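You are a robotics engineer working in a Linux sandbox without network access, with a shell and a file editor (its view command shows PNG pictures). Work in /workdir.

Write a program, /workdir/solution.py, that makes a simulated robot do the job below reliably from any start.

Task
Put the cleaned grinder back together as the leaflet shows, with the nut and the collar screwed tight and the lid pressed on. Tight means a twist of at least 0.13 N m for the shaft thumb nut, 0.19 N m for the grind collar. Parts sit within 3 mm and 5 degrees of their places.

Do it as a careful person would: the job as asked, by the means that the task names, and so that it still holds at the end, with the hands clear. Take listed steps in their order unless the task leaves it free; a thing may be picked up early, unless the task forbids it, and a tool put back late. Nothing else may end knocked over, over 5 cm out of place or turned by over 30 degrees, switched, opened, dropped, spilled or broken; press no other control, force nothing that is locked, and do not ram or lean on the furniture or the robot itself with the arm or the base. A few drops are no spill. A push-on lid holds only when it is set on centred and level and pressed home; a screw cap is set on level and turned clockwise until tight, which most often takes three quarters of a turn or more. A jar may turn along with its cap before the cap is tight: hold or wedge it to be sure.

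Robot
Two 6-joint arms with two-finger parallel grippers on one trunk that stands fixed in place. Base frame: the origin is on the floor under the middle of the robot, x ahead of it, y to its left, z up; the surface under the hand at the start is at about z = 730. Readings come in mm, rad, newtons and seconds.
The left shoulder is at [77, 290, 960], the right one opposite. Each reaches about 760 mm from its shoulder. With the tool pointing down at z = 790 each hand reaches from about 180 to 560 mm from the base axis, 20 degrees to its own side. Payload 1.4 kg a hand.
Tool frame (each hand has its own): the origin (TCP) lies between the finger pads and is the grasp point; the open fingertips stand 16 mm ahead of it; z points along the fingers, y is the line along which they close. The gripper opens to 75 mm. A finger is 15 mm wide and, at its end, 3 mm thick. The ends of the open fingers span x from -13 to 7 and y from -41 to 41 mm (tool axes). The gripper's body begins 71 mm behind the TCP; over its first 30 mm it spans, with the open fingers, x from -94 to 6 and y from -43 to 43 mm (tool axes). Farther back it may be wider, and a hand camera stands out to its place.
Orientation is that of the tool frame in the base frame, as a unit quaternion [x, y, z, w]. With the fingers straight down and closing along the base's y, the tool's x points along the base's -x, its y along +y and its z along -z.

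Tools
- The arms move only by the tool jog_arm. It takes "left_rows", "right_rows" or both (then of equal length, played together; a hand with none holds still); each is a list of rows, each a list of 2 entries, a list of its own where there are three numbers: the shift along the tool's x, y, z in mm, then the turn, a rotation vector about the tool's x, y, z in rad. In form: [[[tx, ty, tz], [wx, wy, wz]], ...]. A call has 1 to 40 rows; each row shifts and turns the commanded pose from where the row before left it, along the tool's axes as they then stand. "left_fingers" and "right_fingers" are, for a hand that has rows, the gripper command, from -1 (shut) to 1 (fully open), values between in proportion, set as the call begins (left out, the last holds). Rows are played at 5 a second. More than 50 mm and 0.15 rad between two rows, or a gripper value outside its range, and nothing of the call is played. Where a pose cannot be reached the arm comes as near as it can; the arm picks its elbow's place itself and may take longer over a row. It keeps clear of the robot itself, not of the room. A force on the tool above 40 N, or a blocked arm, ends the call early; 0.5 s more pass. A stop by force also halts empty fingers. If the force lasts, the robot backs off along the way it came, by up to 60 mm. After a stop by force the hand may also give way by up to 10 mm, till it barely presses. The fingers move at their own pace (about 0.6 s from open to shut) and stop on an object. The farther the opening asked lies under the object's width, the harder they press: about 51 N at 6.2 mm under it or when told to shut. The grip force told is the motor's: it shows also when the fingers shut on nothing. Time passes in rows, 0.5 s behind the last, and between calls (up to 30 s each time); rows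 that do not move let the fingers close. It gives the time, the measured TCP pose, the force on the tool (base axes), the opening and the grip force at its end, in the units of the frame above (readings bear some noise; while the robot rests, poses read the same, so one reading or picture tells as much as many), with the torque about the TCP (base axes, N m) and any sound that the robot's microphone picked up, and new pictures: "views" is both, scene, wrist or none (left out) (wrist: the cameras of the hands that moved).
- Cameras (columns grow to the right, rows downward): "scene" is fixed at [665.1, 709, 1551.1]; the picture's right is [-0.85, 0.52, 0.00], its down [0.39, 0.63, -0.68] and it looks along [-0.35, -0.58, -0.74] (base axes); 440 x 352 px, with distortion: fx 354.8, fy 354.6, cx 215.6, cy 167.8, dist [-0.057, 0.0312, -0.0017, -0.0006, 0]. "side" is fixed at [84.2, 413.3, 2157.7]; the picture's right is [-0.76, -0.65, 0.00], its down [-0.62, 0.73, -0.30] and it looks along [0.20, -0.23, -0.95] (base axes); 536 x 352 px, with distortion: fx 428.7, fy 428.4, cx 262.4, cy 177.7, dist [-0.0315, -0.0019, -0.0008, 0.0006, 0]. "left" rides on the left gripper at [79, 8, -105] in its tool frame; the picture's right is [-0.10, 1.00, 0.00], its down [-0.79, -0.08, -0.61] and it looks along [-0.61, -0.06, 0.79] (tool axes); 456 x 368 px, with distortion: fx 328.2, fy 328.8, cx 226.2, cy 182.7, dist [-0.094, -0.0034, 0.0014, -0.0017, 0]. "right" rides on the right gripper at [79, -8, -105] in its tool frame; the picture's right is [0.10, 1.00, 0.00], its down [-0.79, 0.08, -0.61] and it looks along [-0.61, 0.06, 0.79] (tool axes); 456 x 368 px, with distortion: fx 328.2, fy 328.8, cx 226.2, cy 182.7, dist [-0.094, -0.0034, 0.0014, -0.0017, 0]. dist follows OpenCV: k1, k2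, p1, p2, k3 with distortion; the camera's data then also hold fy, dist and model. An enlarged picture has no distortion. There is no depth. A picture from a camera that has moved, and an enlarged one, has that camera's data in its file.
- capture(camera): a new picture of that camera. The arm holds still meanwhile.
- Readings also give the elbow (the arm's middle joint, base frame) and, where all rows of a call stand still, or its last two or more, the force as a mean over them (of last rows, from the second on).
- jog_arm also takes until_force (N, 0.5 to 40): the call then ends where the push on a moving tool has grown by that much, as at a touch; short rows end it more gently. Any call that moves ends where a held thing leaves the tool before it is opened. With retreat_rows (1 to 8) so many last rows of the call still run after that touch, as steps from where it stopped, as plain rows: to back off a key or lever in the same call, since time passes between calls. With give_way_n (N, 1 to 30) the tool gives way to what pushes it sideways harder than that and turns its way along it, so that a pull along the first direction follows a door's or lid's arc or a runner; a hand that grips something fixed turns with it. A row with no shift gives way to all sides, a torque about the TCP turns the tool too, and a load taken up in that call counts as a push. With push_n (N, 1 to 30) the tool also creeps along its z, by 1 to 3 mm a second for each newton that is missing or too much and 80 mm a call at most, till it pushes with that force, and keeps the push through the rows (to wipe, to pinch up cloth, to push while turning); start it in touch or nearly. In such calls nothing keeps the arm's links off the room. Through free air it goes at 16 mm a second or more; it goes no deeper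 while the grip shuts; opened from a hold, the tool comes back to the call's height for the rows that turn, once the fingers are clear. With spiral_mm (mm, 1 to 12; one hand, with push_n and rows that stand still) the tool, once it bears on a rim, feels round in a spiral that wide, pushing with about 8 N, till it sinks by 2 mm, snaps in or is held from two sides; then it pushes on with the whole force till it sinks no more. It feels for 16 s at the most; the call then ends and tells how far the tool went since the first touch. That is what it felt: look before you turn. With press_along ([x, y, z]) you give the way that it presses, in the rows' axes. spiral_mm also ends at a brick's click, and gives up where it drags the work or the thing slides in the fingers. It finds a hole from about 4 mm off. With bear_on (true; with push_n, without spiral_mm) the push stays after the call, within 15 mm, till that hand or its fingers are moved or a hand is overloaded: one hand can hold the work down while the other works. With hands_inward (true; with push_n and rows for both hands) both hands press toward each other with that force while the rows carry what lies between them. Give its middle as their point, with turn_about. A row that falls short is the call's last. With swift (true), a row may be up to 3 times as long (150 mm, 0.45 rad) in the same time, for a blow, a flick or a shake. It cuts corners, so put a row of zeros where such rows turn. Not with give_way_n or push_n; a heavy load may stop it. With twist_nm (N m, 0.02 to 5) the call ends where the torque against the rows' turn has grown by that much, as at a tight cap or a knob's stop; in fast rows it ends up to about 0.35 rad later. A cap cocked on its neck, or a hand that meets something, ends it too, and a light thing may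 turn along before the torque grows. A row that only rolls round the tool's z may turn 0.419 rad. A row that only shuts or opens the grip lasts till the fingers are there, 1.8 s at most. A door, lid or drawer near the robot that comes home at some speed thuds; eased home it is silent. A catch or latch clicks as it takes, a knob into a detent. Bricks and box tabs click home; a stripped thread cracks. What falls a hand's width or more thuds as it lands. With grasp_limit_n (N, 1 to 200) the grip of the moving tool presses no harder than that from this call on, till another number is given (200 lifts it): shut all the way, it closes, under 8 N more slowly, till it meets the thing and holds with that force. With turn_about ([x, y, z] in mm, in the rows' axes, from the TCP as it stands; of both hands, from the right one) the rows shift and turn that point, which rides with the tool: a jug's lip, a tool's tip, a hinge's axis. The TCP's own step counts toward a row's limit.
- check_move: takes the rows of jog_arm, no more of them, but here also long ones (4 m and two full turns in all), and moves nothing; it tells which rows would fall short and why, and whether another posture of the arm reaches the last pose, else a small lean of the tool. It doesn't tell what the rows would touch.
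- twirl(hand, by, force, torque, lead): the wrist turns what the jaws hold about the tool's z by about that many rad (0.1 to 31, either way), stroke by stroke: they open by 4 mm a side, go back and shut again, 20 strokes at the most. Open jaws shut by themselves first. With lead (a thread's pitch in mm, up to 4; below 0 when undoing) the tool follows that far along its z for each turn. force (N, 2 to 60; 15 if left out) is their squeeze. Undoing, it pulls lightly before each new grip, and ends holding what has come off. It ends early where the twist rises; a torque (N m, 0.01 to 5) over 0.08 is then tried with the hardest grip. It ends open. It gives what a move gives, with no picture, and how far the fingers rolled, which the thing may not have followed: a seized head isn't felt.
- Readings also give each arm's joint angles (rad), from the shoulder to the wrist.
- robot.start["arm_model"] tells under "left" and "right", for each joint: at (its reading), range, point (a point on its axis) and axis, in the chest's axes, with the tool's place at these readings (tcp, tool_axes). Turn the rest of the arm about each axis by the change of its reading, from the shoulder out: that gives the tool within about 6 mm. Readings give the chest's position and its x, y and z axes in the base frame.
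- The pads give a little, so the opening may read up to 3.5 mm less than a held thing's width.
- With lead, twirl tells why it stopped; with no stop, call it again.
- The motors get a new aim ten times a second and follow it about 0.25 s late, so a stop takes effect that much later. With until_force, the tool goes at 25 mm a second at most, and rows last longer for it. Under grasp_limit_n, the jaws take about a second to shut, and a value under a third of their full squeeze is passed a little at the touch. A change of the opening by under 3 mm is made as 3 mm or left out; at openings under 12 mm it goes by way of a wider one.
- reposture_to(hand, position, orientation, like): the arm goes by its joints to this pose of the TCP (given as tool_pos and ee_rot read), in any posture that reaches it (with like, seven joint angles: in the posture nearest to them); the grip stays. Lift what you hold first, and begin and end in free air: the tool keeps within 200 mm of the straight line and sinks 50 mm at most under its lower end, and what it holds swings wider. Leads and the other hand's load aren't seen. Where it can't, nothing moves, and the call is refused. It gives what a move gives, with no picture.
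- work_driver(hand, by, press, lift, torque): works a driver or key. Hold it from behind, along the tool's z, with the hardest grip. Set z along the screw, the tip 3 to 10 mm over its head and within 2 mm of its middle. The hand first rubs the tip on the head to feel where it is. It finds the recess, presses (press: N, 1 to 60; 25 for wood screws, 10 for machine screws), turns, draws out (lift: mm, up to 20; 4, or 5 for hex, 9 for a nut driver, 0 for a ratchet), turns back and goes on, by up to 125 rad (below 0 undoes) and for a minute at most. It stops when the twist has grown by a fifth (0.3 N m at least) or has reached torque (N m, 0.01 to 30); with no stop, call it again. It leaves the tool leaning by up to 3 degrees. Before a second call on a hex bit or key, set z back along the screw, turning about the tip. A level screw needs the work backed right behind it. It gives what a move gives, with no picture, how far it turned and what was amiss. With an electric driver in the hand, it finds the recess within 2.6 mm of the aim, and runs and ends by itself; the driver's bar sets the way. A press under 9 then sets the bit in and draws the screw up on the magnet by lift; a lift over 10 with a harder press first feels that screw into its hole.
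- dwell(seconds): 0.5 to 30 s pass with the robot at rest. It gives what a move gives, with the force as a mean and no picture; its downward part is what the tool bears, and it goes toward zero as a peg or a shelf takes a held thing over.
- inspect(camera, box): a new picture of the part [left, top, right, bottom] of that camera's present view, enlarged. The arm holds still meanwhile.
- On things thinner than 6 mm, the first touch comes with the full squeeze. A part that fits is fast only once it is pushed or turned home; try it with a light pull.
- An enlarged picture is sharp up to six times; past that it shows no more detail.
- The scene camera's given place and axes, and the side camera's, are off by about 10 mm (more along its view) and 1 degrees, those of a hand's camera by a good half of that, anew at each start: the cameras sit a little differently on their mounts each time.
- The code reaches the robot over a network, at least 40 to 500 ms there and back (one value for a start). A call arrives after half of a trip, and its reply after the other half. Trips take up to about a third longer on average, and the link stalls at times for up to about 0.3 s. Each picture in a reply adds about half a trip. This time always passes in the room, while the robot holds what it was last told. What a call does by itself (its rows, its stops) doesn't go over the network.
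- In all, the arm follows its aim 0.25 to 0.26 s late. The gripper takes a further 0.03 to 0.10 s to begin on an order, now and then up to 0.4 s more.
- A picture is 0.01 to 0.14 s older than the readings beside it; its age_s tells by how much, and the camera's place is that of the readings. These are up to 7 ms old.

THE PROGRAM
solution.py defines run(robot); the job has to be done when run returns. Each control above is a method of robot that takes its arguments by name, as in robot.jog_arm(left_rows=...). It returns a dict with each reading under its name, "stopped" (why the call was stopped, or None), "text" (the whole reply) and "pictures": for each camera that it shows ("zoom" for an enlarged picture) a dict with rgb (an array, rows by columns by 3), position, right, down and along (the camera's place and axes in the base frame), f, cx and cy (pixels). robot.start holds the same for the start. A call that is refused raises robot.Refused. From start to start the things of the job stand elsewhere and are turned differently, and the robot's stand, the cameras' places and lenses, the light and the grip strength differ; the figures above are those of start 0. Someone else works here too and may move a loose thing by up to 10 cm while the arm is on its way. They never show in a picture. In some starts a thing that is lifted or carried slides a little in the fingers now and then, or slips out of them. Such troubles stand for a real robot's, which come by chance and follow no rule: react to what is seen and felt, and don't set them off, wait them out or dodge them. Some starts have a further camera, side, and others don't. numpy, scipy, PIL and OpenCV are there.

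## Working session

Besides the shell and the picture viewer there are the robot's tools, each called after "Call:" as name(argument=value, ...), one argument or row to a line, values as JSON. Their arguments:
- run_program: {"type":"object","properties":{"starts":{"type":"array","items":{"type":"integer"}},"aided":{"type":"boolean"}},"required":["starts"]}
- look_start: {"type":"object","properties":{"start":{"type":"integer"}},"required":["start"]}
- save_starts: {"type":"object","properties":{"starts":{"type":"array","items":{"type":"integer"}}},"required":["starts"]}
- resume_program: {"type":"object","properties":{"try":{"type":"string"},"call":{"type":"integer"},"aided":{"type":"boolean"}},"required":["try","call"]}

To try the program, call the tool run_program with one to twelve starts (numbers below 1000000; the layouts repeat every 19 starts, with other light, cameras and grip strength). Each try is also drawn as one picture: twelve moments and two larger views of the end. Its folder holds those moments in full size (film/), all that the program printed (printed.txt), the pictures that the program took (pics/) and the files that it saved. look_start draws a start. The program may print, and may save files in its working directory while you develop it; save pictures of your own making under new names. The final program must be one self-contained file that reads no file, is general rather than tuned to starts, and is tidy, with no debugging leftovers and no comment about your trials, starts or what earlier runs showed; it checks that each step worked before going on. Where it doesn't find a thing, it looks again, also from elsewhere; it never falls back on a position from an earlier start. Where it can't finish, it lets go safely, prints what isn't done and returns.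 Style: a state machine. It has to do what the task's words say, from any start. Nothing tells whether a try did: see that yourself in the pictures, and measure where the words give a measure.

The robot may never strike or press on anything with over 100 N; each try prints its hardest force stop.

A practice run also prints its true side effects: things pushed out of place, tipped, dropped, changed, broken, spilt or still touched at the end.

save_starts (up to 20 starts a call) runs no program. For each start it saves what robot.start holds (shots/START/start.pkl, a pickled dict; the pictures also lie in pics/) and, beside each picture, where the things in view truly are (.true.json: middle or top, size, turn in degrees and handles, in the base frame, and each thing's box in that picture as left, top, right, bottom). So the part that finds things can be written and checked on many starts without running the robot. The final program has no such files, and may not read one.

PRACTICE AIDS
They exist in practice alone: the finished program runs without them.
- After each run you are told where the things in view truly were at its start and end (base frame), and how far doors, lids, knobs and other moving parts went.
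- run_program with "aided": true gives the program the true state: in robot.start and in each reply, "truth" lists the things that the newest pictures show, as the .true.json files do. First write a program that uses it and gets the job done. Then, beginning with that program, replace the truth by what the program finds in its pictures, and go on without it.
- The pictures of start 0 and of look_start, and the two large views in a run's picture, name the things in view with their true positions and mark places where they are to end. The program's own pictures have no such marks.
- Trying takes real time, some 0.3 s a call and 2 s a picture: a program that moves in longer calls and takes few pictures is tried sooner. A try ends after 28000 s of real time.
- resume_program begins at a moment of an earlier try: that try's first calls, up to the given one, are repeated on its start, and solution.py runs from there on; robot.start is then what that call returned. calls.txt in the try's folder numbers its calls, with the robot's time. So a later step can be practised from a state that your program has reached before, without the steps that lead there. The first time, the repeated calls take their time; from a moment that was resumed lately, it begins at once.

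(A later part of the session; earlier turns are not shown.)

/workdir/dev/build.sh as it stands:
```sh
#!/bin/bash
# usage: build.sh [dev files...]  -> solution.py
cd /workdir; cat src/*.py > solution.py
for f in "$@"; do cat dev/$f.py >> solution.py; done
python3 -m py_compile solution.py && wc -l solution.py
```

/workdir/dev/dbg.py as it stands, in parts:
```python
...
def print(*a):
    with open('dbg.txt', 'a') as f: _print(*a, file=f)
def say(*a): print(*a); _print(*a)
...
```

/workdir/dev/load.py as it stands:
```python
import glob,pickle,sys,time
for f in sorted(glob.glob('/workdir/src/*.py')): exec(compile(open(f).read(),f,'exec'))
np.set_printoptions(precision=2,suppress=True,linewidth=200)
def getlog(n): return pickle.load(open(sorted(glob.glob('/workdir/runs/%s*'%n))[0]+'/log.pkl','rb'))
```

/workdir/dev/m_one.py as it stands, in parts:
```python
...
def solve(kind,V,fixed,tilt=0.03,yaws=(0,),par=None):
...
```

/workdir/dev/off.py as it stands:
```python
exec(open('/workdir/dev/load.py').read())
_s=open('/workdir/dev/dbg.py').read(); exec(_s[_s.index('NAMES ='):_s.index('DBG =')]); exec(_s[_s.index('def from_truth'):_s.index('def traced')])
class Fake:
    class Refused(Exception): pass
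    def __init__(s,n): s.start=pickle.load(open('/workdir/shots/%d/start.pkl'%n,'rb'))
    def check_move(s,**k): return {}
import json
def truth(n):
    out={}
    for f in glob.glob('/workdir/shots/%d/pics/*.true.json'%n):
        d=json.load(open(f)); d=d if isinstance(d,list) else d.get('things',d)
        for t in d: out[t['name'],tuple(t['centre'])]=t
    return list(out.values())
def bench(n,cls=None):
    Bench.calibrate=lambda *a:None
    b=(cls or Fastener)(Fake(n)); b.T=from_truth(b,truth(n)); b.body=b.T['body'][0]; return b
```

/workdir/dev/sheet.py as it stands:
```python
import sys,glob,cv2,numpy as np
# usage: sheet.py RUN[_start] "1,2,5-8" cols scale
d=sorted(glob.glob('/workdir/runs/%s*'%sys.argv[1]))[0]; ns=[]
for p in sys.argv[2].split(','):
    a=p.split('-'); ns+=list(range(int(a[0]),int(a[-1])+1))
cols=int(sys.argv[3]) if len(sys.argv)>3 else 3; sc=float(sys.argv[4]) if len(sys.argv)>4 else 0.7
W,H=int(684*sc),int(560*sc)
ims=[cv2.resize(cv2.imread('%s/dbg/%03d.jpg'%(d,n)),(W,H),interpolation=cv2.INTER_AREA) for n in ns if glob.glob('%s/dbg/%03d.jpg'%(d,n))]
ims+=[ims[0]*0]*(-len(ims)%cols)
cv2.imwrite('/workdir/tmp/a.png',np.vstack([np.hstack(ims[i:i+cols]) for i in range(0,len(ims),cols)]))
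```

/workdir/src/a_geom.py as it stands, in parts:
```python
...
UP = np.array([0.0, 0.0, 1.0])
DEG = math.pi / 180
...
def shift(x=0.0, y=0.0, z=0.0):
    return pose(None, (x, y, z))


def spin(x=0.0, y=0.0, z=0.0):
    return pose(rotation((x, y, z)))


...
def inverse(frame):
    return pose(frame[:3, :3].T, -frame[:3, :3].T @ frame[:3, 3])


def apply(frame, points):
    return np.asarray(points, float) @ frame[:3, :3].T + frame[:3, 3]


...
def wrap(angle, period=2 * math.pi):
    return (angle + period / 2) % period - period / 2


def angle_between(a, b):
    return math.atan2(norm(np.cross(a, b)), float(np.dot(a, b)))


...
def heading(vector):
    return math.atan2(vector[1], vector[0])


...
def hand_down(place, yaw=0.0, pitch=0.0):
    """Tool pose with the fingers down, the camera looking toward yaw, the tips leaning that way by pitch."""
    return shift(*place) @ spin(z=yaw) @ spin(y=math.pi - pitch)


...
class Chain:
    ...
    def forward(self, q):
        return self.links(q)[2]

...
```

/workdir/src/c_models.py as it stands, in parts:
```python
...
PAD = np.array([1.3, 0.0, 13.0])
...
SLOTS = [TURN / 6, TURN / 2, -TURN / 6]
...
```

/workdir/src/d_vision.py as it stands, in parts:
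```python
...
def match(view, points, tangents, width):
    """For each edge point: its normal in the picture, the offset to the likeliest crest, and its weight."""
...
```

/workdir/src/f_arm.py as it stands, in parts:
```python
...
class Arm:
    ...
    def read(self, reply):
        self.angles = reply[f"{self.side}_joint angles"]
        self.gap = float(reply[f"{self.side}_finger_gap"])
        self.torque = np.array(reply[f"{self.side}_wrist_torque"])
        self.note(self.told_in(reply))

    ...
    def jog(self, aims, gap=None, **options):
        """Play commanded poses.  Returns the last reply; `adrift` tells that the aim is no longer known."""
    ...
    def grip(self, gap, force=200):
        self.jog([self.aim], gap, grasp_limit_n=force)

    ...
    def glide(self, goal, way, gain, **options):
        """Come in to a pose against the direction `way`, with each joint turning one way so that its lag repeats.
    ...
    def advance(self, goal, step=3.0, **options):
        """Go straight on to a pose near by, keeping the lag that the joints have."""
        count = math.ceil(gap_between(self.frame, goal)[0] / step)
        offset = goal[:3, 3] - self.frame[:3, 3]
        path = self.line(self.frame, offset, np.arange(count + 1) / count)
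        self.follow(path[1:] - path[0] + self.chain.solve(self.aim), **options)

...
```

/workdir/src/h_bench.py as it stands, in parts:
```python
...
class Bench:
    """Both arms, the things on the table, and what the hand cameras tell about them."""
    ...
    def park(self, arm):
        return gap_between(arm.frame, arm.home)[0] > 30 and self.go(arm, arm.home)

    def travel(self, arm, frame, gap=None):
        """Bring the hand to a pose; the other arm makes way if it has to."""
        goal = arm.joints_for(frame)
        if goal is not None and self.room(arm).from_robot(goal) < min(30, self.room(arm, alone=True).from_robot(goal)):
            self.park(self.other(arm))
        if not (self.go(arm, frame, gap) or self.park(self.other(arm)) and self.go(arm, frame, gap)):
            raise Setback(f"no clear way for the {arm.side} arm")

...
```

View /workdir/tmp/a.png

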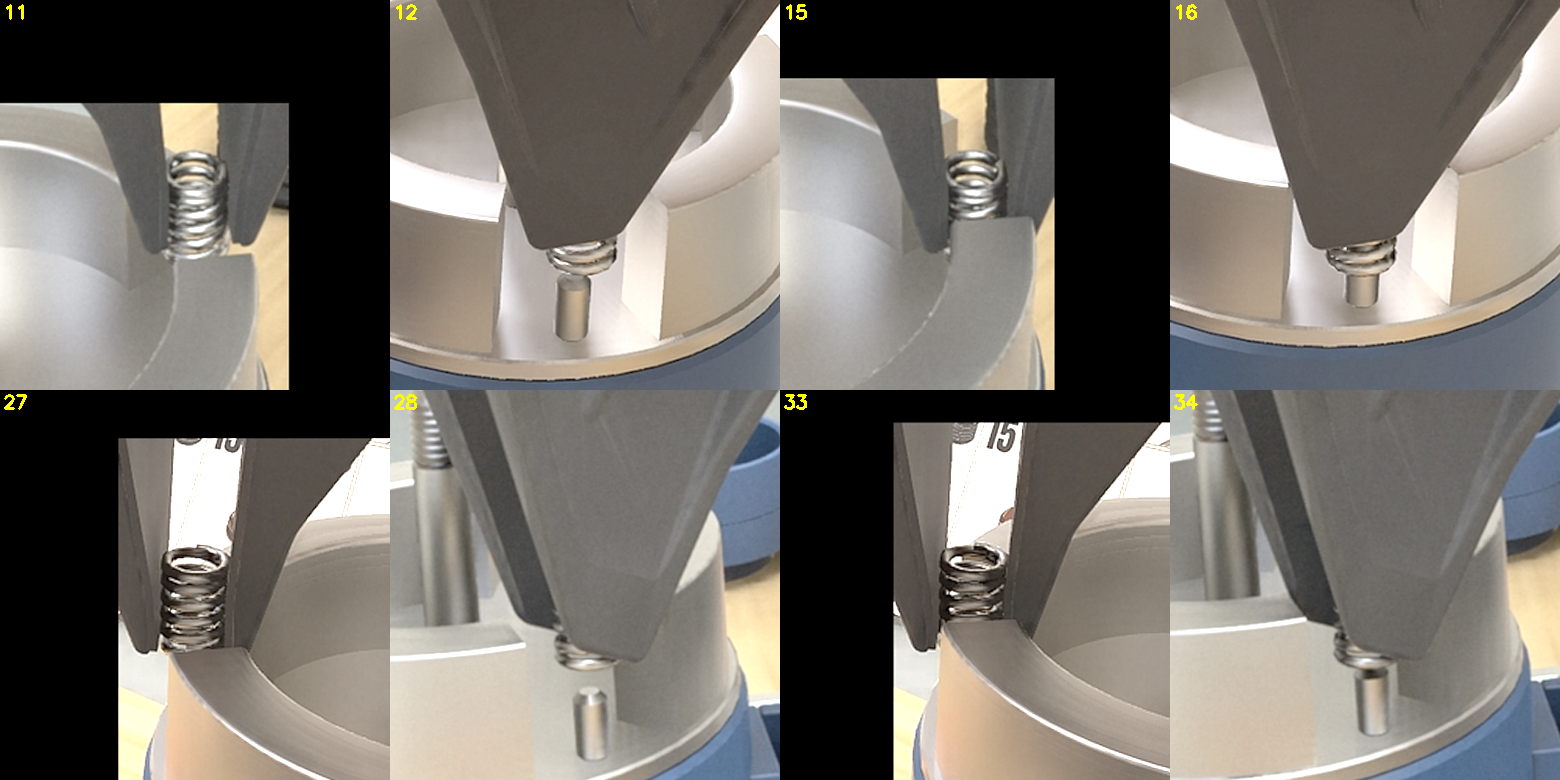

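```bash
cd /workdir; cat > tmp/p.py <<'E'
exec(open('/workdir/dev/load.py').read())
import re
for r in ('031_start7','031_start11','031_start1'):
    log=getlog(r); txt=open(glob.glob('runs/%s*'%r)[0]+'/dbg.txt').read().split('\n') if r!='031_start1' else open('runs/031_start1/dbg.txt').read().split('\n')
    if r=='031_start1': log=pickle.load(open('runs/031_start1/log.pkl','rb'))
    last=None
    for i,l in enumerate(txt):
        if 'advance' in l or 'wiggle' in l: last=l
        m=re.match(r'\s+pic(\d+) (.) spring',l)
        if 'glide' in l or 'grip' in l: last=None
        if m and last:
            n=int(m.group(1)); e=[e for e in log if e['n']==n+1 and e['kind']=='spring'] or [e for e in log if e['n']==n and e['kind']=='spring']; e=e[0]
            B=[F for k,F in e['things'] if k=='body'][0]; g,H=e['hands'][0 if m.group(2)=='l' else 1]; S=inverse(B)@e['frame']; a=min(SLOTS,key=lambda s:abs(wrap(s-heading(S[:3,3]))))
            H=spin(z=-a)@inverse(B)@H; side=-np.sign(H[0,1]); 
            P=lambda x,y,z: apply(H,(x,side*(g/2+y),z)).round(1)
            print(r[4:],n,m.group(2),'spring',apply(spin(z=-a),S[:3,3]).round(1),'yaw %.0f'%(wrap(heading(H[:3,1]),math.pi)/DEG),'pitch %.0f'%(angle_between(H[:3,2],-UP)/DEG),'inner front',P(7,0,16),'back',P(-3.3,0,16),last[-22:]); last=None
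E
python3 tmp/p.py
```

```text
start7 11 l spring [ 35.2   0.8 141.9] yaw -18 pitch 17 inner front [ 29.5  -4.5 148.2] back [ 32.4   4.9 151.2] ss [-0.23 -0.34 -9.69]
start7 15 l spring [ 35.1  -0.6 136.6] yaw -17 pitch 16 inner front [ 29.4  -5.5 142.9] back [ 32.2   3.9 145.8] ss [ 0.93 -0.24 -2.27]
start7 27 r spring [ 35.8   0.1 144.5] yaw 0 pitch 27 inner front [ 31.3   3.5 145.2] back [ 31.3  -5.7 149.8] [  0.83  -0.41 -13.63]
start7 33 r spring [ 34.3   0.3 140.5] yaw -0 pitch 28 inner front [ 30.4   3.5 141.6] back [ 30.5  -5.6 146.3] ss [ 0.17  0.41 -9.93]
start7 39 r spring [ 36.   -0.8 144.4] yaw -0 pitch 28 inner front [ 31.5   2.9 145.3] back [ 31.3  -6.1 150.1] [  0.41  -0.78 -13.43]
start7 45 r spring [ 35.4   0.  144.3] yaw -0 pitch 27 inner front [ 30.9   3.6 145.2] back [ 30.9  -5.5 149.9] [  0.27   0.1  -13.49]
start11 11 l spring [ 35.7  -0.5 135.2] yaw 0 pitch 16 inner front [ 31.3  -6.  142.8] back [ 31.3   3.9 145.6] ss [ 0.21 -0.25 -1.68]
start11 23 l spring [ 34.5  -1.5 131.8] yaw -12 pitch 13 inner front [ 30.8   5.9 141.9] back [ 28.7  -3.9 144.2] ss [ 0.23  1.04 -0.21]
start11 33 r spring [ 34.   -0.6 146.3] yaw -0 pitch 22 inner front [ 29.7   1.9 148. ] back [ 29.7  -7.7 151.8] [ -0.01   0.11 -13.42]
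start11 37 r spring [ 34.9  -1.3 146.4] yaw -0 pitch 23 inner front [ 30.6   1.1 148.1] back [ 30.6  -8.4 152. ] [ -0.2   -0.46 -13.8 ]
start11 41 r spring [ 34.4   0.1 145.9] yaw -1 pitch 22 inner front [ 30.1   2.5 147.5] back [ 29.9  -7.1 151.4] [  0.14   0.96 -13.74]
start11 47 r spring [ 35.1   0.3 145.8] yaw -1 pitch 22 inner front [ 30.8   2.8 147.6] back [ 30.7  -6.8 151.5] [  0.08   0.71 -14.45]
start1 17 l spring [ 32.9  -7.3 141.2] yaw -1 pitch 25 inner front [ 29.4  -2.  147.6] back [ 29.3 -11.3 151.9] [ -3.13   2.78 -10.98]
```

```bash
cd /workdir; cat > tmp/p.py <<'E'
exec(open('/workdir/dev/load.py').read())
log=getlog('031_start7')
for e in log:
    if e['kind']=='spring' and e['n']<30:
        g,H=e['hands'][0 if e['n']<19 else 1]; print(e['n'],g,apply(inverse(e['frame'])@H,PAD),apply(H,PAD),e['frame'][:3,3],[t['centre'] for t in e['truth'] if 'spring' in t['name']])
E
python3 tmp/p.py; python3 dev/sheet.py 031_start7 "7,8,20,21" 4 0.56
```

```text
5 22.8 [ 4.26 -0.32 64.77] [421.08  76.04 804.75] [417.49  78.36 739.98] [[417.0, 77.0, 747.0], [279.0, 237.0, 747.0], [391.0, 110.0, 747.0]]
6 22.8 [ 1.82 -0.31 60.76] [419.08  77.13 800.73] [417.63  78.25 739.97] [[417.0, 77.0, 747.0], [279.0, 237.0, 747.0], [391.0, 110.0, 747.0]]
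7 22.8 [ 0.55  0.04 23.76] [417.84  78.05 763.73] [417.34  78.25 739.97] [[417.0, 77.0, 747.0], [279.0, 237.0, 747.0], [391.0, 110.0, 747.0]]
8 8.4 [-1.69  0.13 10.34] [332.19 -49.58 915.87] [333.09 -50.53 905.47] [[333.0, -51.0, 912.0], [279.0, 237.0, 747.0], [391.0, 110.0, 747.0]]
9 8.4 [-2.42  0.18 10.97] [332.32 -48.79 893.  ] [333.7  -50.67 882.01] [[333.0, -51.0, 889.0], [279.0, 237.0, 747.0], [391.0, 110.0, 747.0]]
10 8.4 [-2.09  0.15 10.7 ] [332.64 -48.72 893.09] [333.95 -50.41 882.4 ] [[333.0, -51.0, 889.0], [279.0, 237.0, 747.0], [391.0, 110.0, 747.0]]
11 8.4 [-2.06  0.16 10.89] [332.41 -48.91 892.73] [333.85 -50.38 881.84] [[333.0, -51.0, 889.0], [279.0, 237.0, 747.0], [391.0, 110.0, 747.0]]
12 8.4 [-2.06  0.11 10.86] [332.49 -48.9  892.74] [334.2  -50.34 881.91] [[333.0, -51.0, 889.0], [279.0, 237.0, 747.0], [391.0, 110.0, 747.0]]
13 8.4 [-2.04  0.11 10.89] [332.92 -48.03 893.35] [334.18 -49.57 882.45] [[333.0, -50.0, 889.0], [279.0, 237.0, 747.0], [391.0, 110.0, 747.0]]
14 8.4 [-2.02  0.09 10.86] [332.89 -47.99 893.47] [334.21 -49.53 882.61] [[333.0, -50.0, 889.0], [279.0, 237.0, 747.0], [391.0, 110.0, 747.0]]
15 8.4 [-2.03  0.26 10.95] [331.78 -48.2  887.49] [332.75 -49.63 876.48] [[332.0, -50.0, 884.0], [279.0, 237.0, 747.0], [391.0, 110.0, 747.0]]
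16 8.4 [-2.07  0.14 10.85] [331.84 -48.21 887.53] [333.03 -49.5  876.62] [[332.0, -50.0, 884.0], [279.0, 237.0, 747.0], [391.0, 110.0, 747.0]]
17 14.4 [-4.61 -0.98 51.73] [329.46 -49.05 920.55] [333.4  -49.64 868.76] [[332.0, -51.0, 877.0], [279.0, 237.0, 747.0], [391.0, 110.0, 747.0]]
18 14.4 [-3.87 -1.31 51.21] [329.48 -49.05 920.58] [333.21 -49.48 869.34] [[332.0, -51.0, 877.0], [279.0, 237.0, 747.0], [391.0, 110.0, 747.0]]
19 22.8 [-7.26  0.54 57.21] [283.3  234.51 797.22] [277.4  238.79 740.01] [[332.0, -51.0, 877.0], [279.0, 237.0, 747.0], [391.0, 110.0, 747.0]]
20 22.8 [-1.2  0.8 24.6] [278.   237.43 764.6 ] [277.4  238.74 740.01] [[332.0, -51.0, 877.0], [279.0, 237.0, 747.0], [391.0, 110.0, 747.0]]
21 8.8 [ 0.04 -0.11  6.31] [334.19  12.45 910.98] [334.18  12.34 904.67] [[332.0, -51.0, 877.0], [333.0, 12.0, 911.0], [391.0, 110.0, 747.0]]
22 8.8 [-0.01 -0.03  6.29] [336.59   7.81 910.67] [336.47   7.79 904.39] [[332.0, -51.0, 877.0], [336.0, 7.0, 911.0], [391.0, 110.0, 747.0]]
23 8.8 [-0.02 -0.08  6.29] [335.2    8.73 887.62] [335.09   8.72 881.34] [[332.0, -51.0, 877.0], [334.0, 8.0, 888.0], [391.0, 110.0, 747.0]]
24 8.8 [-0.02 -0.07  6.29] [335.38   8.33 887.58] [335.28   8.33 881.29] [[332.0, -51.0, 877.0], [334.0, 8.0, 888.0], [391.0, 110.0, 747.0]]
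25 8.8 [-0.03 -0.1   6.28] [334.68  10.76 890.76] [334.54  10.76 884.48] [[332.0, -51.0, 877.0], [334.0, 11.0, 891.0], [391.0, 110.0, 747.0]]
26 8.8 [ 0.   -0.15  6.23] [334.84  10.68 890.85] [334.68  10.64 884.62] [[332.0, -51.0, 877.0], [334.0, 11.0, 891.0], [391.0, 110.0, 747.0]]
27 8.8 [-0.06 -0.09  6.31] [335.21  10.6  890.37] [335.01  10.62 884.06] [[332.0, -51.0, 877.0], [334.0, 11.0, 891.0], [391.0, 110.0, 747.0]]
28 8.8 [ 0.06 -0.36  5.99] [335.2   10.58 890.46] [334.83  10.47 884.48] [[332.0, -51.0, 877.0], [334.0, 11.0, 891.0], [391.0, 110.0, 747.0]]
29 8.8 [ 0.03 -0.52  6.02] [336.3    8.5  891.05] [335.77   8.36 885.03] [[332.0, -51.0, 877.0], [335.0, 9.0, 891.0], [391.0, 110.0, 747.0]]
```

View /workdir/tmp/a.png

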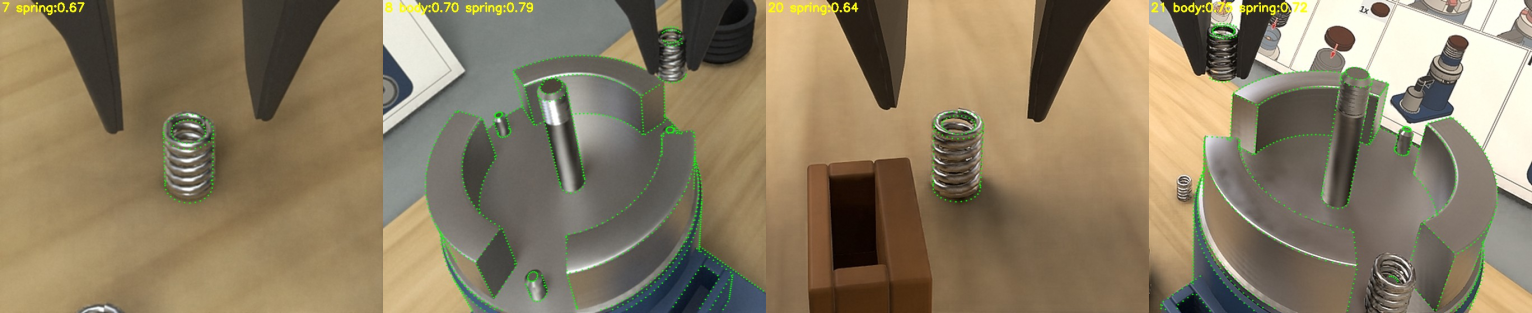

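```bash
cd /workdir; cat > tmp/p.py <<'E'
exec(open('/workdir/dev/off.py').read())
for r,n in (('031_start7',7),('031_start11',11)):
  b=bench(n); W=pickle.load(open('runs/%s/wrench.pkl'%r,'rb')); ch={a.side:a.chain for a in b.arms}
  for i,(s,qa,q,f,t) in enumerate(W):
    A,Q=ch[s].forward(qa),ch[s].forward(q)
    if Q[2,3]<800: print(i,s[0],'aim',A[:3,3],'read',Q[:3,3],'lag',(qa-q)*1000,'F',f)
E
python3 tmp/p.py | cut -c1-190; sed -n 44,52p runs/031_start7/calls.txt | cut -c1-200
```

```text
6 l aim [414.18  78.03 769.57] read [415.62  77.59 773.06] lag [ 1.97  7.62  2.28 -3.52  3.31  2.44] F [-0.4, -0.4, -0.1]
7 l aim [413.47  78.25 758.5 ] read [415.42  78.09 761.86] lag [ 3.19  6.79  3.25 -3.65  3.61  3.62] F [-0.1, 0.5, 1.8]
8 l aim [413.47  78.25 758.5 ] read [414.42  78.69 761.06] lag [ 1.83  6.4   0.31 -3.38  0.06  2.7 ] F [1.8, 0.0, 1.9]
9 l aim [416.2   77.63 793.73] read [414.42  79.28 790.77] lag [ 1.06 -6.   -2.3  -2.12 -1.02 -3.25] F [-0.7, 1.2, -1.3]
25 r aim [270.4  246.08 780.29] read [272.01 245.33 785.5 ] lag [  4.58  20.44 -22.07   9.95   6.25   2.98] F [0.6, 0.2, 1.2]
26 r aim [269.81 247.67 779.33] read [270.71 247.43 784.5 ] lag [  3.04  18.1  -17.44   6.97   6.6    5.48] F [0.8, 1.2, 0.6]
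27 r aim [270.6  247.58 768.69] read [271.41 247.13 774.1 ] lag [  2.85  16.29 -12.21   0.88   5.97   5.47] F [-0.8, 0.0, 0.9]
28 r aim [270.6  247.58 768.69] read [271.01 246.83 769.4 ] lag [  1.2   16.01 -31.21  22.28   0.14  -0.55] F [0.4, 2.4, 0.8]
29 r aim [271.47 247.55 802.83] read [273.11 244.33 798.4 ] lag [ 4.56 -5.63 -3.21 -2.85 -0.04  0.51] F [1.6, 6.2, -0.3]
6 l aim [334.44 260.35 775.78] read [336.13 260.01 778.19] lag [4.28 9.34 0.02 0.12 8.83 4.26] F [-0.4, 0.3, 0.5]
7 l aim [335.64 259.98 774.69] read [336.93 259.41 776.79] lag [ 1.99  4.97  5.67 -8.37  6.18  2.22] F [1.3, -0.2, 0.9]
8 l aim [336.2  260.87 764.57] read [337.94 260.21 767.09] lag [  2.08   5.81   7.52 -10.99   6.03   0.29] F [0.4, -1.1, 1.4]
9 l aim [336.2  260.87 764.57] read [337.24 260.91 765.59] lag [ 1.76  2.13  3.24 -3.47  2.    0.59] F [-0.3, 0.5, 0.9]
10 l aim [338.8  260.77 797.6 ] read [336.73 261.31 795.59] lag [ 0.89 -2.37 -7.59  6.06 -0.24 -1.1 ] F [-0.1, -1.0, -0.4]
22 l aim [450.38 112.93 775.39] read [452.85 112.03 780.1 ] lag [ 2.02  7.72  7.09 -6.02  5.97  8.66] F [0.4, 0.0, 0.1]
23 l aim [449.57 109.52 774.26] read [451.55 109.43 778.5 ] lag [ 3.49  8.43  3.72 -4.49  5.56  4.75] F [0.8, 0.7, 0.4]
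24 l aim [450.35 109.9  774.7 ] read [452.75 109.53 778.9 ] lag [ 3.78  5.14  9.89 -9.62  6.65  4.41] F [-0.7, 0.3, 0.6]
25 l aim [450.32 110.37 764.4 ] read [453.15 110.53 768.8 ] lag [ 6.1   6.13  9.08 -8.85  9.22  6.38] F [-0.1, -0.9, 1.0]
26 l aim [450.32 110.37 764.4 ] read [452.85 110.23 768.6 ] lag [ 2.77  5.83  8.75 -9.03  1.37  0.18] F [0.1, -0.4, 0.7]
27 l aim [454.07 109.81 801.48] read [452.94 111.63 797.6 ] lag [ 3.06 -6.99 -4.33  3.8   1.35  0.72] F [-0.3, -0.7, -1.4]
28 l aim [454.07 109.81 801.48] read [453.04 110.93 797.9 ] lag [ 1.38 -6.41 -4.24  4.82  0.11 -0.69] F [0.7, 0.2, -0.3]
39 r aim [381.18 151.26 775.96] read [382.23 151.54 779.97] lag [ 2.44  7.26  0.99 -3.3   4.22  0.94] F [-1.1, -0.9, 1.1]
40 r aim [379.77 152.9  775.41] read [380.23 153.04 778.47] lag [  0.86   1.16  10.35 -12.26   1.15   0.24] F [-1.8, -2.3, 0.5]
41 r aim [381.25 152.21 775.81] read [381.83 153.74 780.77] lag [ 0.37  7.63  3.51 -3.56  4.06  1.29] F [-1.6, -2.1, 0.7]
42 r aim [381.54 151.55 775.26] read [382.13 151.34 778.37] lag [ 3.17  5.98  0.42 -4.34  8.83  7.11] F [0.3, 0.9, 0.1]
43 r aim [380.76 153.21 765.85] read [381.83 153.14 769.77] lag [ 3.41  7.76 -0.22 -3.59  7.49  5.82] F [-1.1, -0.9, 0.7]
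44 r aim [380.76 153.21 765.85] read [381.13 153.14 765.37] lag [ 0.98  3.2  -9.18  9.79  1.28  0.09] F [0.6, 0.9, 0.9]
45 r aim [382.06 153.95 798.8 ] read [381.53 151.74 792.07] lag [ 1.7  -8.83 -7.84  6.6   0.46 -0.29] F [-0.9, -0.7, -0.1]
44 98.0 s jog_arm
45 98.1 s inspect
46 101.4 s jog_arm
47 101.6 s inspect
48 104.2 s jog_arm
49 105.5 s jog_arm
50 107.0 s jog_arm
51 108.2 s jog_arm
52 111.7 s jog_arm
```

```bash
cd /workdir; cat dev/e_creep.py; grep -l "e_creep\|dwell" runs/0[12]*/calls.txt | head; for d in runs/01[4-9]* runs/02[0-3]*; do echo $d $(grep -c dwell $d/calls.txt); done 2>/dev/null | grep -v " 0$"
```

```text
def work(robot):
    b = Bench(robot); L, R = b.arms; b.park(R)
    for place, yaw, pitch in (((400, 0, 960), -0.7, 15), ((330, 330, 800), 0.3, 15), ((500, 20, 950), -0.5, 35)):
        G = hand_down(place, yaw, pitch * DEG)
        b.travel(L, shift(z=30) @ G)
        for rep in range(3):
            G = shift(*RANDOM.normal(0, 1, 3)) @ G
            L.glide(G, UP); qg = L.joints_for(G)
            print(' err', (qg - L.q) * 1e3, 'lag', (L.chain.solve(L.aim) - L.q) * 1e3)
            for it in range(4):
                qg = L.joints_for(G); e = qg - L.q; cmd = L.chain.solve(L.aim); lag = cmd - L.q
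                new = np.where(np.abs(e) < 3e-4, cmd, np.where(e * lag > 0, cmd + e, qg + np.sign(e) * L.LAG * 0.8))
                q0 = L.q.copy(); L.follow([new])
                print('   creep dcmd', (new - cmd) * 1e3, 'dq', (L.q - q0) * 1e3, 'lag', (new - L.q) * 1e3, 'miss', G[:3, 3] - L.frame[:3, 3])
runs/011_start7/calls.txt
runs/014_start11/calls.txt
runs/014_start11 36
runs/017_start11
```

```bash
cd /workdir; cat > dev/e_sink.py <<'E'

def work(robot):
    b = Bench(robot); L, R = b.arms; b.park(L)
    for place, yaw, pitch in (((270, 247, 830), 1.2, 25), ((380, -250, 800), 0.2, 15), ((500, -20, 950), 0.5, 35)):
        G = hand_down(place, yaw, pitch * DEG)
        b.travel(R, shift(z=40) @ G, 23)
        def show(tag): say('%-8s' % tag, 'read-aim', (R.told[:3, 3] - R.aim[:3, 3]).round(1), 'lag', ((R.chain.solve(R.aim) - R.q) * 1e3).round(0), R.gap)
        for rep in range(2):
            R.glide(shift(z=11) @ G, UP, 0.5, gap=23); show('glide'); R.advance(G, 4); show('advance')
            if rep == 0:
                R.read(robot.dwell(seconds=2)); show('dwell')
                R.jog([R.aim]); show('zero')
            R.grip(13, 20); show('13')
            R.grip(0, 20); show('shut')
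E
dev/build.sh dbg e_common e_sink
```

```text
1955 solution.py
```

Call:
run_program(
  starts=[7],
  aided=true,
)

```text
start 7: the program ran to its end; ended at 5 s after 3 calls; force stops 0; side effects: none; picture: runs/032_start7/film.png
truly, at the start (base frame, mm): blue grinder body middle [313.0, -20.0, 827.0], turned -91.0 degrees; catch cup middle [318.0, 86.0, 769.0], turned -47.0 degrees; grinder chute middle [207.0, 203.0, 757.0], turned 138.0 degrees; brass sweeper middle [211.0, 424.0, 736.0], turned 117.0 degrees; cone burr middle [363.0, 276.0, 748.0], turned -31.0 degrees; white spacer middle [325.0, 355.0, 750.0], turned -91.0 degrees; carrier spring middle [417.0, 77.0, 747.0], turned -23.0 degrees; carrier spring middle [279.0, 237.0, 747.0], turned 149.0 degrees; carrier spring middle [391.0, 110.0, 747.0], turned 26.0 degrees; red burr carrier middle [349.0, 179.0, 752.0], turned -88.0 degrees; ring burr middle [348.0, 426.0, 741.0], turned -57.0 degrees; orange bean guard middle [182.0, -314.0, 755.0], turned -90.0 degrees; blue hopper middle [266.0, -391.0, 758.0], turned 19.0 degrees; rubber bellows middle [420.0, -240.0, 759.0], turned -74.0 degrees; shaft thumb nut middle [422.0, 291.0, 746.0], turned -173.0 degrees; grind collar middle [280.0, -165.0, 762.0], turned 176.0 degrees
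truly, at the end (base frame, mm): blue grinder body middle [313.0, -20.0, 827.0], turned -91.0 degrees; catch cup middle [318.0, 86.0, 769.0], turned -47.0 degrees; grinder chute middle [207.0, 203.0, 757.0], turned 138.0 degrees; brass sweeper middle [211.0, 424.0, 736.0], turned 117.0 degrees; cone burr middle [363.0, 276.0, 748.0], turned -31.0 degrees; white spacer middle [325.0, 355.0, 750.0], turned -91.0 degrees; carrier spring middle [417.0, 77.0, 747.0], turned -23.0 degrees; carrier spring middle [279.0, 237.0, 747.0], turned 149.0 degrees; carrier spring middle [391.0, 110.0, 747.0], turned 26.0 degrees; red burr carrier middle [349.0, 179.0, 752.0], turned -88.0 degrees; ring burr middle [348.0, 426.0, 741.0], turned -57.0 degrees; orange bean guard middle [182.0, -314.0, 755.0], turned -90.0 degrees; blue hopper middle [266.0, -391.0, 758.0], turned 19.0 degrees; rubber bellows middle [420.0, -240.0, 759.0], turned -74.0 degrees; shaft thumb nut middle [422.0, 291.0, 746.0], turned -173.0 degrees; grind collar middle [280.0, -165.0, 762.0], turned 176.0 degrees
Traceback (most recent call last):
  File "solution.py", line 1939, in run
    try: work(robot)
         ~~~~^^^^^^^
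  File "solution.py", line 1947, in work
    b.travel(R, shift(z=40) @ G, 23)
    ~~~~~~~~^^^^^^^^^^^^^^^^^^^^^^^^
  File "solution.py", line 1264, in travel
    if not (self.go(arm, frame, gap) or self.park(self.other(arm)) and self.go(arm, frame, gap)):
            ~~~~~~~^^^^^^^^^^^^^^^^^
  File "solution.py", line 1247, in go
    raise Setback(f"the {arm.side} arm cannot reach there")
<run_path>.Setback: the right arm cannot reach there

[c3 t5 r3]
```

```bash
cd /workdir; sed -i 's/((270, 247, 830), 1.2, 25)/((270, 237, 830), 1.2, 30)/; s/((500, -20, 950), 0.5, 35)/((480, -20, 950), 0.5, 40)/' dev/e_sink.py; dev/build.sh dbg e_common e_sink
```

```text
1955 solution.py
```

Call:
run_program(
  starts=[7],
  aided=true,
)

```text
start 7: the program ran to its end; ended at 66 s after 36 calls; force stops 0; side effects: none; picture: runs/033_start7/film.png
truly, at the start (base frame, mm): blue grinder body middle [313.0, -20.0, 827.0], turned -91.0 degrees; catch cup middle [318.0, 86.0, 769.0], turned -47.0 degrees; grinder chute middle [207.0, 203.0, 757.0], turned 138.0 degrees; brass sweeper middle [211.0, 424.0, 736.0], turned 117.0 degrees; cone burr middle [363.0, 276.0, 748.0], turned -31.0 degrees; white spacer middle [325.0, 355.0, 750.0], turned -91.0 degrees; carrier spring middle [417.0, 77.0, 747.0], turned -23.0 degrees; carrier spring middle [279.0, 237.0, 747.0], turned 149.0 degrees; carrier spring middle [391.0, 110.0, 747.0], turned 26.0 degrees; red burr carrier middle [349.0, 179.0, 752.0], turned -88.0 degrees; ring burr middle [348.0, 426.0, 741.0], turned -57.0 degrees; orange bean guard middle [182.0, -314.0, 755.0], turned -90.0 degrees; blue hopper middle [266.0, -391.0, 758.0], turned 19.0 degrees; rubber bellows middle [420.0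, -240.0, 759.0], turned -74.0 degrees; shaft thumb nut middle [422.0, 291.0, 746.0], turned -173.0 degrees; grind collar middle [280.0, -165.0, 762.0], turned 176.0 degrees
truly, at the end (base frame, mm): blue grinder body middle [313.0, -20.0, 827.0], turned -91.0 degrees; catch cup middle [318.0, 86.0, 769.0], turned -47.0 degrees; grinder chute middle [207.0, 203.0, 757.0], turned 138.0 degrees; brass sweeper middle [211.0, 424.0, 736.0], turned 117.0 degrees; cone burr middle [363.0, 276.0, 748.0], turned -31.0 degrees; white spacer middle [325.0, 355.0, 750.0], turned -91.0 degrees; carrier spring middle [417.0, 77.0, 747.0], turned -23.0 degrees; carrier spring middle [279.0, 237.0, 747.0], turned 149.0 degrees; carrier spring middle [391.0, 110.0, 747.0], turned 26.0 degrees; red burr carrier middle [349.0, 179.0, 752.0], turned -88.0 degrees; ring burr middle [348.0, 426.0, 741.0], turned -57.0 degrees; orange bean guard middle [182.0, -314.0, 755.0], turned -90.0 degrees; blue hopper middle [266.0, -391.0, 758.0], turned 19.0 degrees; rubber bellows middle [420.0, -240.0, 759.0], turned -74.0 degrees; shaft thumb nut middle [422.0, 291.0, 746.0], turned -173.0 degrees; grind collar middle [280.0, -165.0, 762.0], turned 176.0 degrees
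glide    read-aim [1.  0.2 4.8] lag [ 3. 11. -5.  2.  4.  1.] 22.8
advance  read-aim [1.4 0.1 4.9] lag [ 3. 10. -2. -0.  2. -0.] 22.8
dwell    read-aim [0.9 0.3 4.7] lag [ 2. 10. -2. -0.  2.  0.] 22.8
zero     read-aim [0.9 0.2 4.6] lag [ 2. 10. -3.  0.  2.  0.] 22.8
13       read-aim [ 0.7 -0.2 -0.2] lag [ 1. -0. -1.  1. -1. -1.] 12.0
shut     read-aim [ 0.5 -0.1 -0.3] lag [ 0. -0. -1.  1. -2. -1.] 0.0
glide    read-aim [ 1.4 -0.1  4.8] lag [ 2. 11. -5.  1.  0.  3.] 23.2
advance  read-aim [0.5 0.5 4.9] lag [-0. 13. -8.  5. -2.  2.] 23.2
13       read-aim [-0.2 -0.8 -1.3] lag [ 1. -1. -3.  0.  1. -1.] 12.8
shut     read-aim [ 1.9 -0.9  1.6] lag [ 5.  2.  3. -5.  3.  0.] 0.0
glide    read-aim [0.1 0.3 2. ] lag [ 0.  7. -1. -3.  4.  5.] 23.2
advance  read-aim [ 0.8 -0.8  1.9] lag [ 4.  4.  3. -6.  5.  7.] 23.2
dwell    read-aim [0.7 0.3 2.1] lag [ 1.  5.  4. -7.  4.  6.] 23.2
zero     read-aim [0.7 0.3 2.1] lag [ 1.  5.  4. -7.  4.  6.] 23.2
13       read-aim [0.1 0.2 0.6] lag [ 1.  1.  2. -3.  4.  2.] 12.0
shut     read-aim [ 0.6 -0.3  0.7] lag [ 1.  1.  2. -2. -1.  0.] 0.4
glide    read-aim [1.3 0.2 2.5] lag [ 3.  5.  5. -6.  8.  5.] 23.6
advance  read-aim [1.  0.3 2.6] lag [ 3.  6.  4. -6.  8.  3.] 23.6
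13       read-aim [0.4 0.1 0.9] lag [ 1.  2.  1. -2.  4.  4.] 12.4
shut     read-aim [0.4 0.1 0.9] lag [ 1.  2.  1. -2.  4.  4.] 0.0
glide    read-aim [ 1.2 -1.9  3.1] lag [ 7.  8. -3.  3. 10. 11.] 23.2
advance  read-aim [ 0.7 -0.8  3.3] lag [ 4.  7. -1.  2.  9.  8.] 23.2
dwell    read-aim [ 0.7 -0.8  3.2] lag [ 4.  7. -1.  2.  9.  8.] 23.2
zero     read-aim [ 0.6 -0.8  3.2] lag [ 4.  7. -2.  2.  8.  8.] 23.2
13       read-aim [ 0.7 -0.7  1.4] lag [ 3.  2.  1. -1.  3.  2.] 14.4
shut     read-aim [ 0.2 -0.9  1.1] lag [ 2.  2.  2. -4.  1.  1.] 0.4
glide    read-aim [ 1.  -0.6  2.7] lag [2. 4. 2. 0. 2. 7.] 23.6
advance  read-aim [ 0.4 -0.8  2.8] lag [ 2.  5.  2. -4.  2.  6.] 23.6
13       read-aim [ 0.9 -0.2  1.5] lag [1. 1. 2. 0. 0. 2.] 12.8
shut     read-aim [ 0.7 -0.4  1.5] lag [ 1.  1.  3. -2.  0.  0.] 0.0
[c36 t66 r28]
```

```bash
cd /workdir; cut -c1-170 runs/031_start13/dbg.txt | grep -v "body 0\.[7-9]" | sed -n '3,32p'; echo ...; cut -c1-200 runs/031_start13/dbg.txt | grep -A14 "== hopper" ; echo; cut -c1-140 runs/031_start10/dbg.txt | grep -v "body 0\.[6-9]" | sed -n '/== spacer/,/== nut/p'
```

```text
   pic4 r body FAIL moved(cam) [0. 0. 0.] err [ 1.3 -2.3 -0. ] tilt 0.0/0
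== collar [c8 t17 r22]
   plan_grasp 5.8s ('right', 0.47, 71, 'pitch 15', 'pad [ 0.  0. 36.]')
   pic5 r collar FAIL moved(cam) [0. 0. 0.] err [-78. -12.   0.] tilt 0.0/0
take the collar is not where it was
   plan_grasp 0.6s ('right', 0.47, 71, 'pitch 15', 'pad [ 0.  0. 36.]')
   pic6 r collar 0.69/1063 moved(cam) [ -4.3 -16.2  -7.4] err [ 2.5 -3.4 -0.1] tilt 2.8/0
   plan_grasp 0.4s ('right', 0.47, 71, 'pitch 15', 'pad [ 0.  0. 36.]')
   pic7 r collar 0.74/1329 moved(cam) [ 0.1  1.7 -0.2] err [ 3.8 -3.5 -0.1] tilt 2.1/0
   plan_grasp 0.4s ('right', 0.47, 71, 'pitch 15', 'pad [ 0.  0. 36.]')
   glide miss [-0.64  1.68 -1.18] bias [-0.51  1.34 -0.95]
   advance miss [ 1.51 -1.6   1.03]
   grip (0, 200) -> 57.1
   pic8 r collar 0.77/1294 moved(cam) [0.1 0.5 0.7] err [ 2.7 -3.1  2.4] tilt 1.3/1
   pic9 r collar 0.75/1293 moved(cam) [ 0.  -0.   0.2] err [ 4.1 -3.8  2.4] tilt 0.3/0
insert the collar cannot be seated as it is held
   offset [-3.9  -1.44 34.25] tilt 0.3
   grip (63.1,) -> 63.1
   pic10 r body 0.60/673 moved(cam) [-0.5 -0.   0.1] err [ 5.3 -3.6  0. ] tilt 0.0/0
   pic10 r collar FAIL moved(cam) [0. 0. 0.] err [ 4.7 -2.9 26.4] tilt 0.0/0
   pic11 l body FAIL moved(cam) [0. 0. 0.] err [ 5.3 -3.6  0. ] tilt 0.0/0
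   pic11 l collar FAIL moved(cam) [0. 0. 0.] err [ 4.7 -2.9 26.4] tilt 0.0/0
   offset [ 0.    0.   34.25] tilt 0.0
   truth [([395.0, 25.0, 909.0], -57.0, 0)] z 146.4769094139806
CHECKPOINT collar call 25 [c25 t50 r80]
   plan_strokes 0.3s left pitch 15 range 2.40
   offset [-0.    0.   38.37] tilt 0.0
screw the left arm cannot reach there
collar z 146.4769094139806
CHECKPOINT collared call 28 [c28 t58 r85]
...
== hopper [c53 t95 r133]
   plan_grasp 0.6s ('right', 0.39, 71, 'pitch 20', 'pad [ 0.  0. 26.]')
   pic23 r hopper 0.64/597 moved(cam) [-4.3  0.6 -0.7] err [ 1.5 -2.8  0. ] tilt 0.0/0
   plan_grasp 0.4s ('right', 0.33, 71, 'pitch 20', 'pad [ 0.  0. 26.]')
   pic24 r hopper 0.62/597 moved(cam) [ 0.   0.3 -0.2] err [ 1.4 -2.8  0. ] tilt 0.0/0
   plan_grasp 0.4s ('right', 0.33, 71, 'pitch 20', 'pad [ 0.  0. 26.]')
   glide miss [0.22 1.04 0.32] bias [0.18 0.83 0.25]
   advance miss [ 1.3   2.6  -4.59]
   advance miss [ 1.29  3.32 -4.59]
   [72 jog_arm] right hand out of reach, approached as far as the arm can: row 2 (row 2: the arm would meet the robot's body; short by 3.0 mm and 0.0 rad) 
take the right arm was stopped: out of reach
   plan_grasp 0.6s ('right', 0.42, 71, 'pitch 20', 'pad [ 0.  0. 26.]')
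   pic25 r hopper 0.63/594 moved(cam) [-1.3  2.   2.9] err [ 1.8 -2.   0. ] tilt 1.0/0
   plan_grasp 0.4s ('right', 0.33, 71, 'pitch 20', 'pad [ 0.  0. 26.]')
   pic26 r hopper 0.62/598 moved(cam) [-0.3 -0.3 -0.6] err [ 1.6 -2.3  0. ] tilt 0.6/0

== spacer [c71 t153 r219]
   plan_grasp 0.8s ('left', 1.27, 30, 'pitch 35', 'pad [0.  0.  2.5]')
   pic27 l spacer 0.67/130 moved(cam) [-1.  -0.7 -1.3] err [-1. -1. -0.] tilt 0.0/0
   plan_grasp 0.6s ('left', 1.27, 30, 'pitch 35', 'pad [0.  0.  2.5]')
   pic28 l spacer 0.71/131 moved(cam) [-0.3  0.4 -0.2] err [-1.2 -1.3 -0. ] tilt 0.0/0
   plan_grasp 0.6s ('left', 1.27, 30, 'pitch 35', 'pad [0.  0.  2.5]')
   glide miss [1.56 0.   0.11] bias [1.24 0.   0.09]
   pic29 l spacer 0.71/125 moved(cam) [-0.9 -0.3 -0. ] err [-1.3 -1.6 -0. ] tilt 0.0/0
   glide miss [ 0.17  1.09 -0.08] bias [1.33 0.55 0.05]
   advance miss [-0.41  1.18  0.29]
   grip (0, 200) -> 14.6
   pic30 l spacer 0.67/79 moved(cam) [-0.1 -0.2 -0.6] err [-1.7 -1.2  2. ] tilt 0.4/0
   glide miss [0.24 0.83 1.27] bias [0.19 0.66 1.02]
   pic31 l spacer 0.65/79 moved(cam) [ 0.2  0.  -0.1] err [-1.5 -0.6  2. ] tilt 0.1/0
   glide miss [-0.07 -1.36  0.2 ] bias [ 0.15 -0.01  1.12]
   glide miss [0.78 0.26 0.6 ] bias [0.46 0.09 1.36]
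   offset [ 0.7  -0.68 17.35] tilt 0.6
   advance miss [-2.23  2.31 -8.16]
   offset [ 0.96  3.28 16.24] tilt 0.9
   wiggle miss [ -3.92   3.53 -10.19]
   offset [ 1.1   5.61 16.38] tilt 1.9
   pic32 l spacer 0.68/78 moved(cam) [ 0.1 -0.1 -0. ] err [-1.5 -0.   2. ] tilt 2.1/2
   offset [ 2.66  6.54 16.92] tilt 2.2
   glide miss [ 0.01 -0.64  0.86] bias [ 0.48 -0.43  2.05]
   pic33 l spacer 0.60/74 moved(cam) [-0.1  0.  -0.3] err [-2.4 -0.6  2.2] tilt 1.1/1
   offset [ 0.6  -0.59 17.18] tilt 1.1
   advance miss [-2.98  1.99 -8.45]
   offset [ 0.42  3.76 16.53] tilt 1.2
   wiggle miss [ -4.01   3.18 -10.18]
   offset [ 0.71  5.51 16.36] tilt 1.9
   pic34 l spacer 0.70/77 moved(cam) [ 0.   0.  -0.1] err [-2.2 -0.4  2.1] tilt 1.7/2
   offset [ 1.1   5.92 17.02] tilt 1.7
   glide miss [ 0.62  0.14 -1.23] bias [ 0.98 -0.31  1.06]
   pic35 l spacer 0.68/77 moved(cam) [ 0.1  0.  -0.1] err [-2.  -0.5  2.2] tilt 0.4/0
   glide miss [-1.01 -0.6   1.01] bias [ 0.47 -0.61  1.56]
   glide miss [1.09 1.19 0.11] bias [ 0.9  -0.14  1.61]
   glide miss [ 0.16 -0.5   0.44] bias [ 0.97 -0.34  1.78]
   offset [-0.26 -0.45 17.53] tilt 0.4
   advance miss [-2.41  1.29 -8.95]
   offset [-0.02  2.93 17.02] tilt 0.9
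   wiggle miss [-4.77  4.31 -4.6 ]
   offset [ 1.31  6.68 10.75] tilt 1.6
   advance miss [-4.32  4.01 -4.13]
   offset [1.27 6.45 8.42] tilt 3.0
   wiggle miss [-5.7   3.73 -3.92]
   offset [0.33 7.19 6.08] tilt 1.6
   pic36 l spacer 0.67/26 moved(cam) [ 0.1 -0.1  0.2] err [-2.2 -0.3  1.5] tilt 2.7/2
   offset [2.18 7.83 6.42] tilt 2.7
   grip (20.6,) -> 20.7
   pic37 l spacer FAIL moved(cam) [0. 0. 0.] err [-12.7  13.5  23. ] tilt 0.0/62
   pic38 r spacer 0.70/12 moved(cam) [ 0.6 -3.6  0.8] err [-12.9  13.8  19.5] tilt 1.7/62
   offset [ 0.04 -0.45 -3.58] tilt 1.7
   truth [([529.0, -21.0, 878.0], -96.0, 62)] z 135.9579070236398
CHECKPOINT spacer call 110 [c110 t236 r372]
== nut [c110 t236 r372]
```

```bash
cd /workdir; cut -c1-140 runs/031_start14/dbg.txt | grep -v "body 0\.[7-9]" | sed -n '3,50p'
```

```text
== cup [c8 t16 r26]
   plan_grasp 5.9s ('left', 0.5, 67, 'pitch 15', 'pad [ 0.  0. 48.]')
   pic5 l cup 0.69/528 moved(cam) [-2.6 -2.2 -5.1] err [-3.5 -1.1  0. ] tilt 0.0/0
   plan_grasp 1.0s ('left', 0.51, 67, 'pitch 15', 'pad [ 0.  0. 48.]')
   pic6 l cup 0.70/549 moved(cam) [ 0.9  0.2 -0.4] err [-3.3 -0.6  0.1] tilt 0.0/0
   plan_grasp 0.9s ('left', 0.51, 67, 'pitch 15', 'pad [ 0.  0. 48.]')
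   glide miss [ 0.85 -0.38 -0.84] bias [ 0.68 -0.3  -0.67]
   advance miss [-0.18 -0.04  1.02]
   grip (0, 25) -> 53.3
   pic7 l cup 0.67/485 moved(cam) [-0.1 -0.7 -0.1] err [-1.5 -1.3  0.2] tilt 0.8/1
   glide miss [ 0.03 -2.54 -3.38] bias [ 0.02 -2.04 -2.7 ]
   pic8 l cup 0.67/485 moved(cam) [-0.  -0.  -0.2] err [-2.2 -1.7  0.6] tilt 0.5/1
   pic9 r body 0.59/550 moved(cam) [-1.  -0.1 -0.6] err [-1.1 -1.7 -0.1] tilt 0.0/0
   pic9 r cup 0.62/373 moved(cam) [-0.8 -0.2 -0. ] err [-2.  -1.9  0.4] tilt 0.7/1
   glide miss [ 0.23 -0.23 -3.45] bias [ 0.14 -2.15 -4.43]
   offset [-0.53 -0.43  9.44] tilt 0.4
   advance miss [-0.66  0.25 -8.63]
   offset [-1.02  1.39  7.66] tilt 1.2
   wiggle miss [ -0.54   0.37 -10.81]
   offset [-0.03  1.84  7.88] tilt 1.2
   pic10 l cup 0.68/484 moved(cam) [ 0.  -0.2 -0.4] err [-1.8 -1.8 -0.5] tilt 0.8/1
   pic11 r body 0.55/444 moved(cam) [0.  0.2 0.2] err [-1.5 -1.4 -0.1] tilt 0.0/0
   pic11 r cup 0.59/375 moved(cam) [0.1 0.1 0.5] err [-1.9 -1.5 -0.4] tilt 1.0/1
   offset [0.2  1.19 8.7 ] tilt 1.0
   glide miss [-1.95  0.11 -4.89] bias [-1.42 -2.06 -7.63]
   pic12 l cup 0.69/485 moved(cam) [-0.  -0.  -0.1] err [-2.5 -1.6 -0.3] tilt 0.8/1
   pic13 r body 0.58/458 moved(cam) [-0.   0.1  0.2] err [-1.7 -1.2 -0.1] tilt 0.0/0
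   pic13 r cup 0.61/374 moved(cam) [-0.1 -0.1  0.3] err [-2.8 -1.2 -0.4] tilt 0.9/1
   glide miss [ 0.89 -0.7  -3.55] bias [-0.97 -2.41 -9.4 ]
   pic14 l cup 0.68/485 moved(cam) [-0.  -0.  -0.1] err [-2.1 -0.5 -0.5] tilt 0.9/1
   pic15 r body 0.58/451 moved(cam) [-0.1  0.1  0.1] err [-2.1 -0.8 -0.1] tilt 0.0/0
   pic15 r cup 0.63/369 moved(cam) [-0.   0.1  0.2] err [-2.6  0.  -0.4] tilt 1.0/1
   glide miss [ 2.89 -2.07 -3.12] bias [  0.18  -3.24 -10.65]
   pic16 l cup 0.69/483 moved(cam) [-0.   0.  -0.1] err [-3.5  0.   0.1] tilt 1.0/1
   pic17 r body 0.60/449 moved(cam) [-0.  0.  0.] err [-2.4 -0.5 -0.1] tilt 0.0/0
   pic17 r cup 0.62/368 moved(cam) [-0.1 -0.1  0.2] err [-3.7  0.3  0.1] tilt 1.1/1
   glide miss [ 1.68 -2.48 -4.  ] bias [  0.86  -4.23 -12.25]
   offset [-2.87 -2.53  9.99] tilt 1.0
   advance miss [ 1.8  -2.58 -7.5 ]
   offset [-3.76 -2.44  6.51] tilt 1.8
   wiggle miss [  1.45  -2.5  -12.69]
   offset [-2.73 -1.59  9.71] tilt 1.0
   pic18 l cup 0.63/484 moved(cam) [-0.1  0.2 -0.1] err [-3.8 -0.6  0. ] tilt 0.9/1
   pic19 r body 0.58/456 moved(cam) [-0.1 -0.   0. ] err [-3.6 -0.1 -0.1] tilt 0.0/0
   pic19 r cup 0.64/362 moved(cam) [-0.2 -0.3  0.1] err [-3.9 -0.3 -0.2] tilt 1.1/1
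   offset [-2.08 -1.54  9.84] tilt 1.1
   glide miss [ 1.77 -2.79 -5.2 ] bias [  2.27  -6.46 -15.45]
   pic20 l body 0.69/466 moved(cam) [-0.1 -0.3  0.5] err [-3.5 -0.1 -0.1] tilt 0.0/0
```

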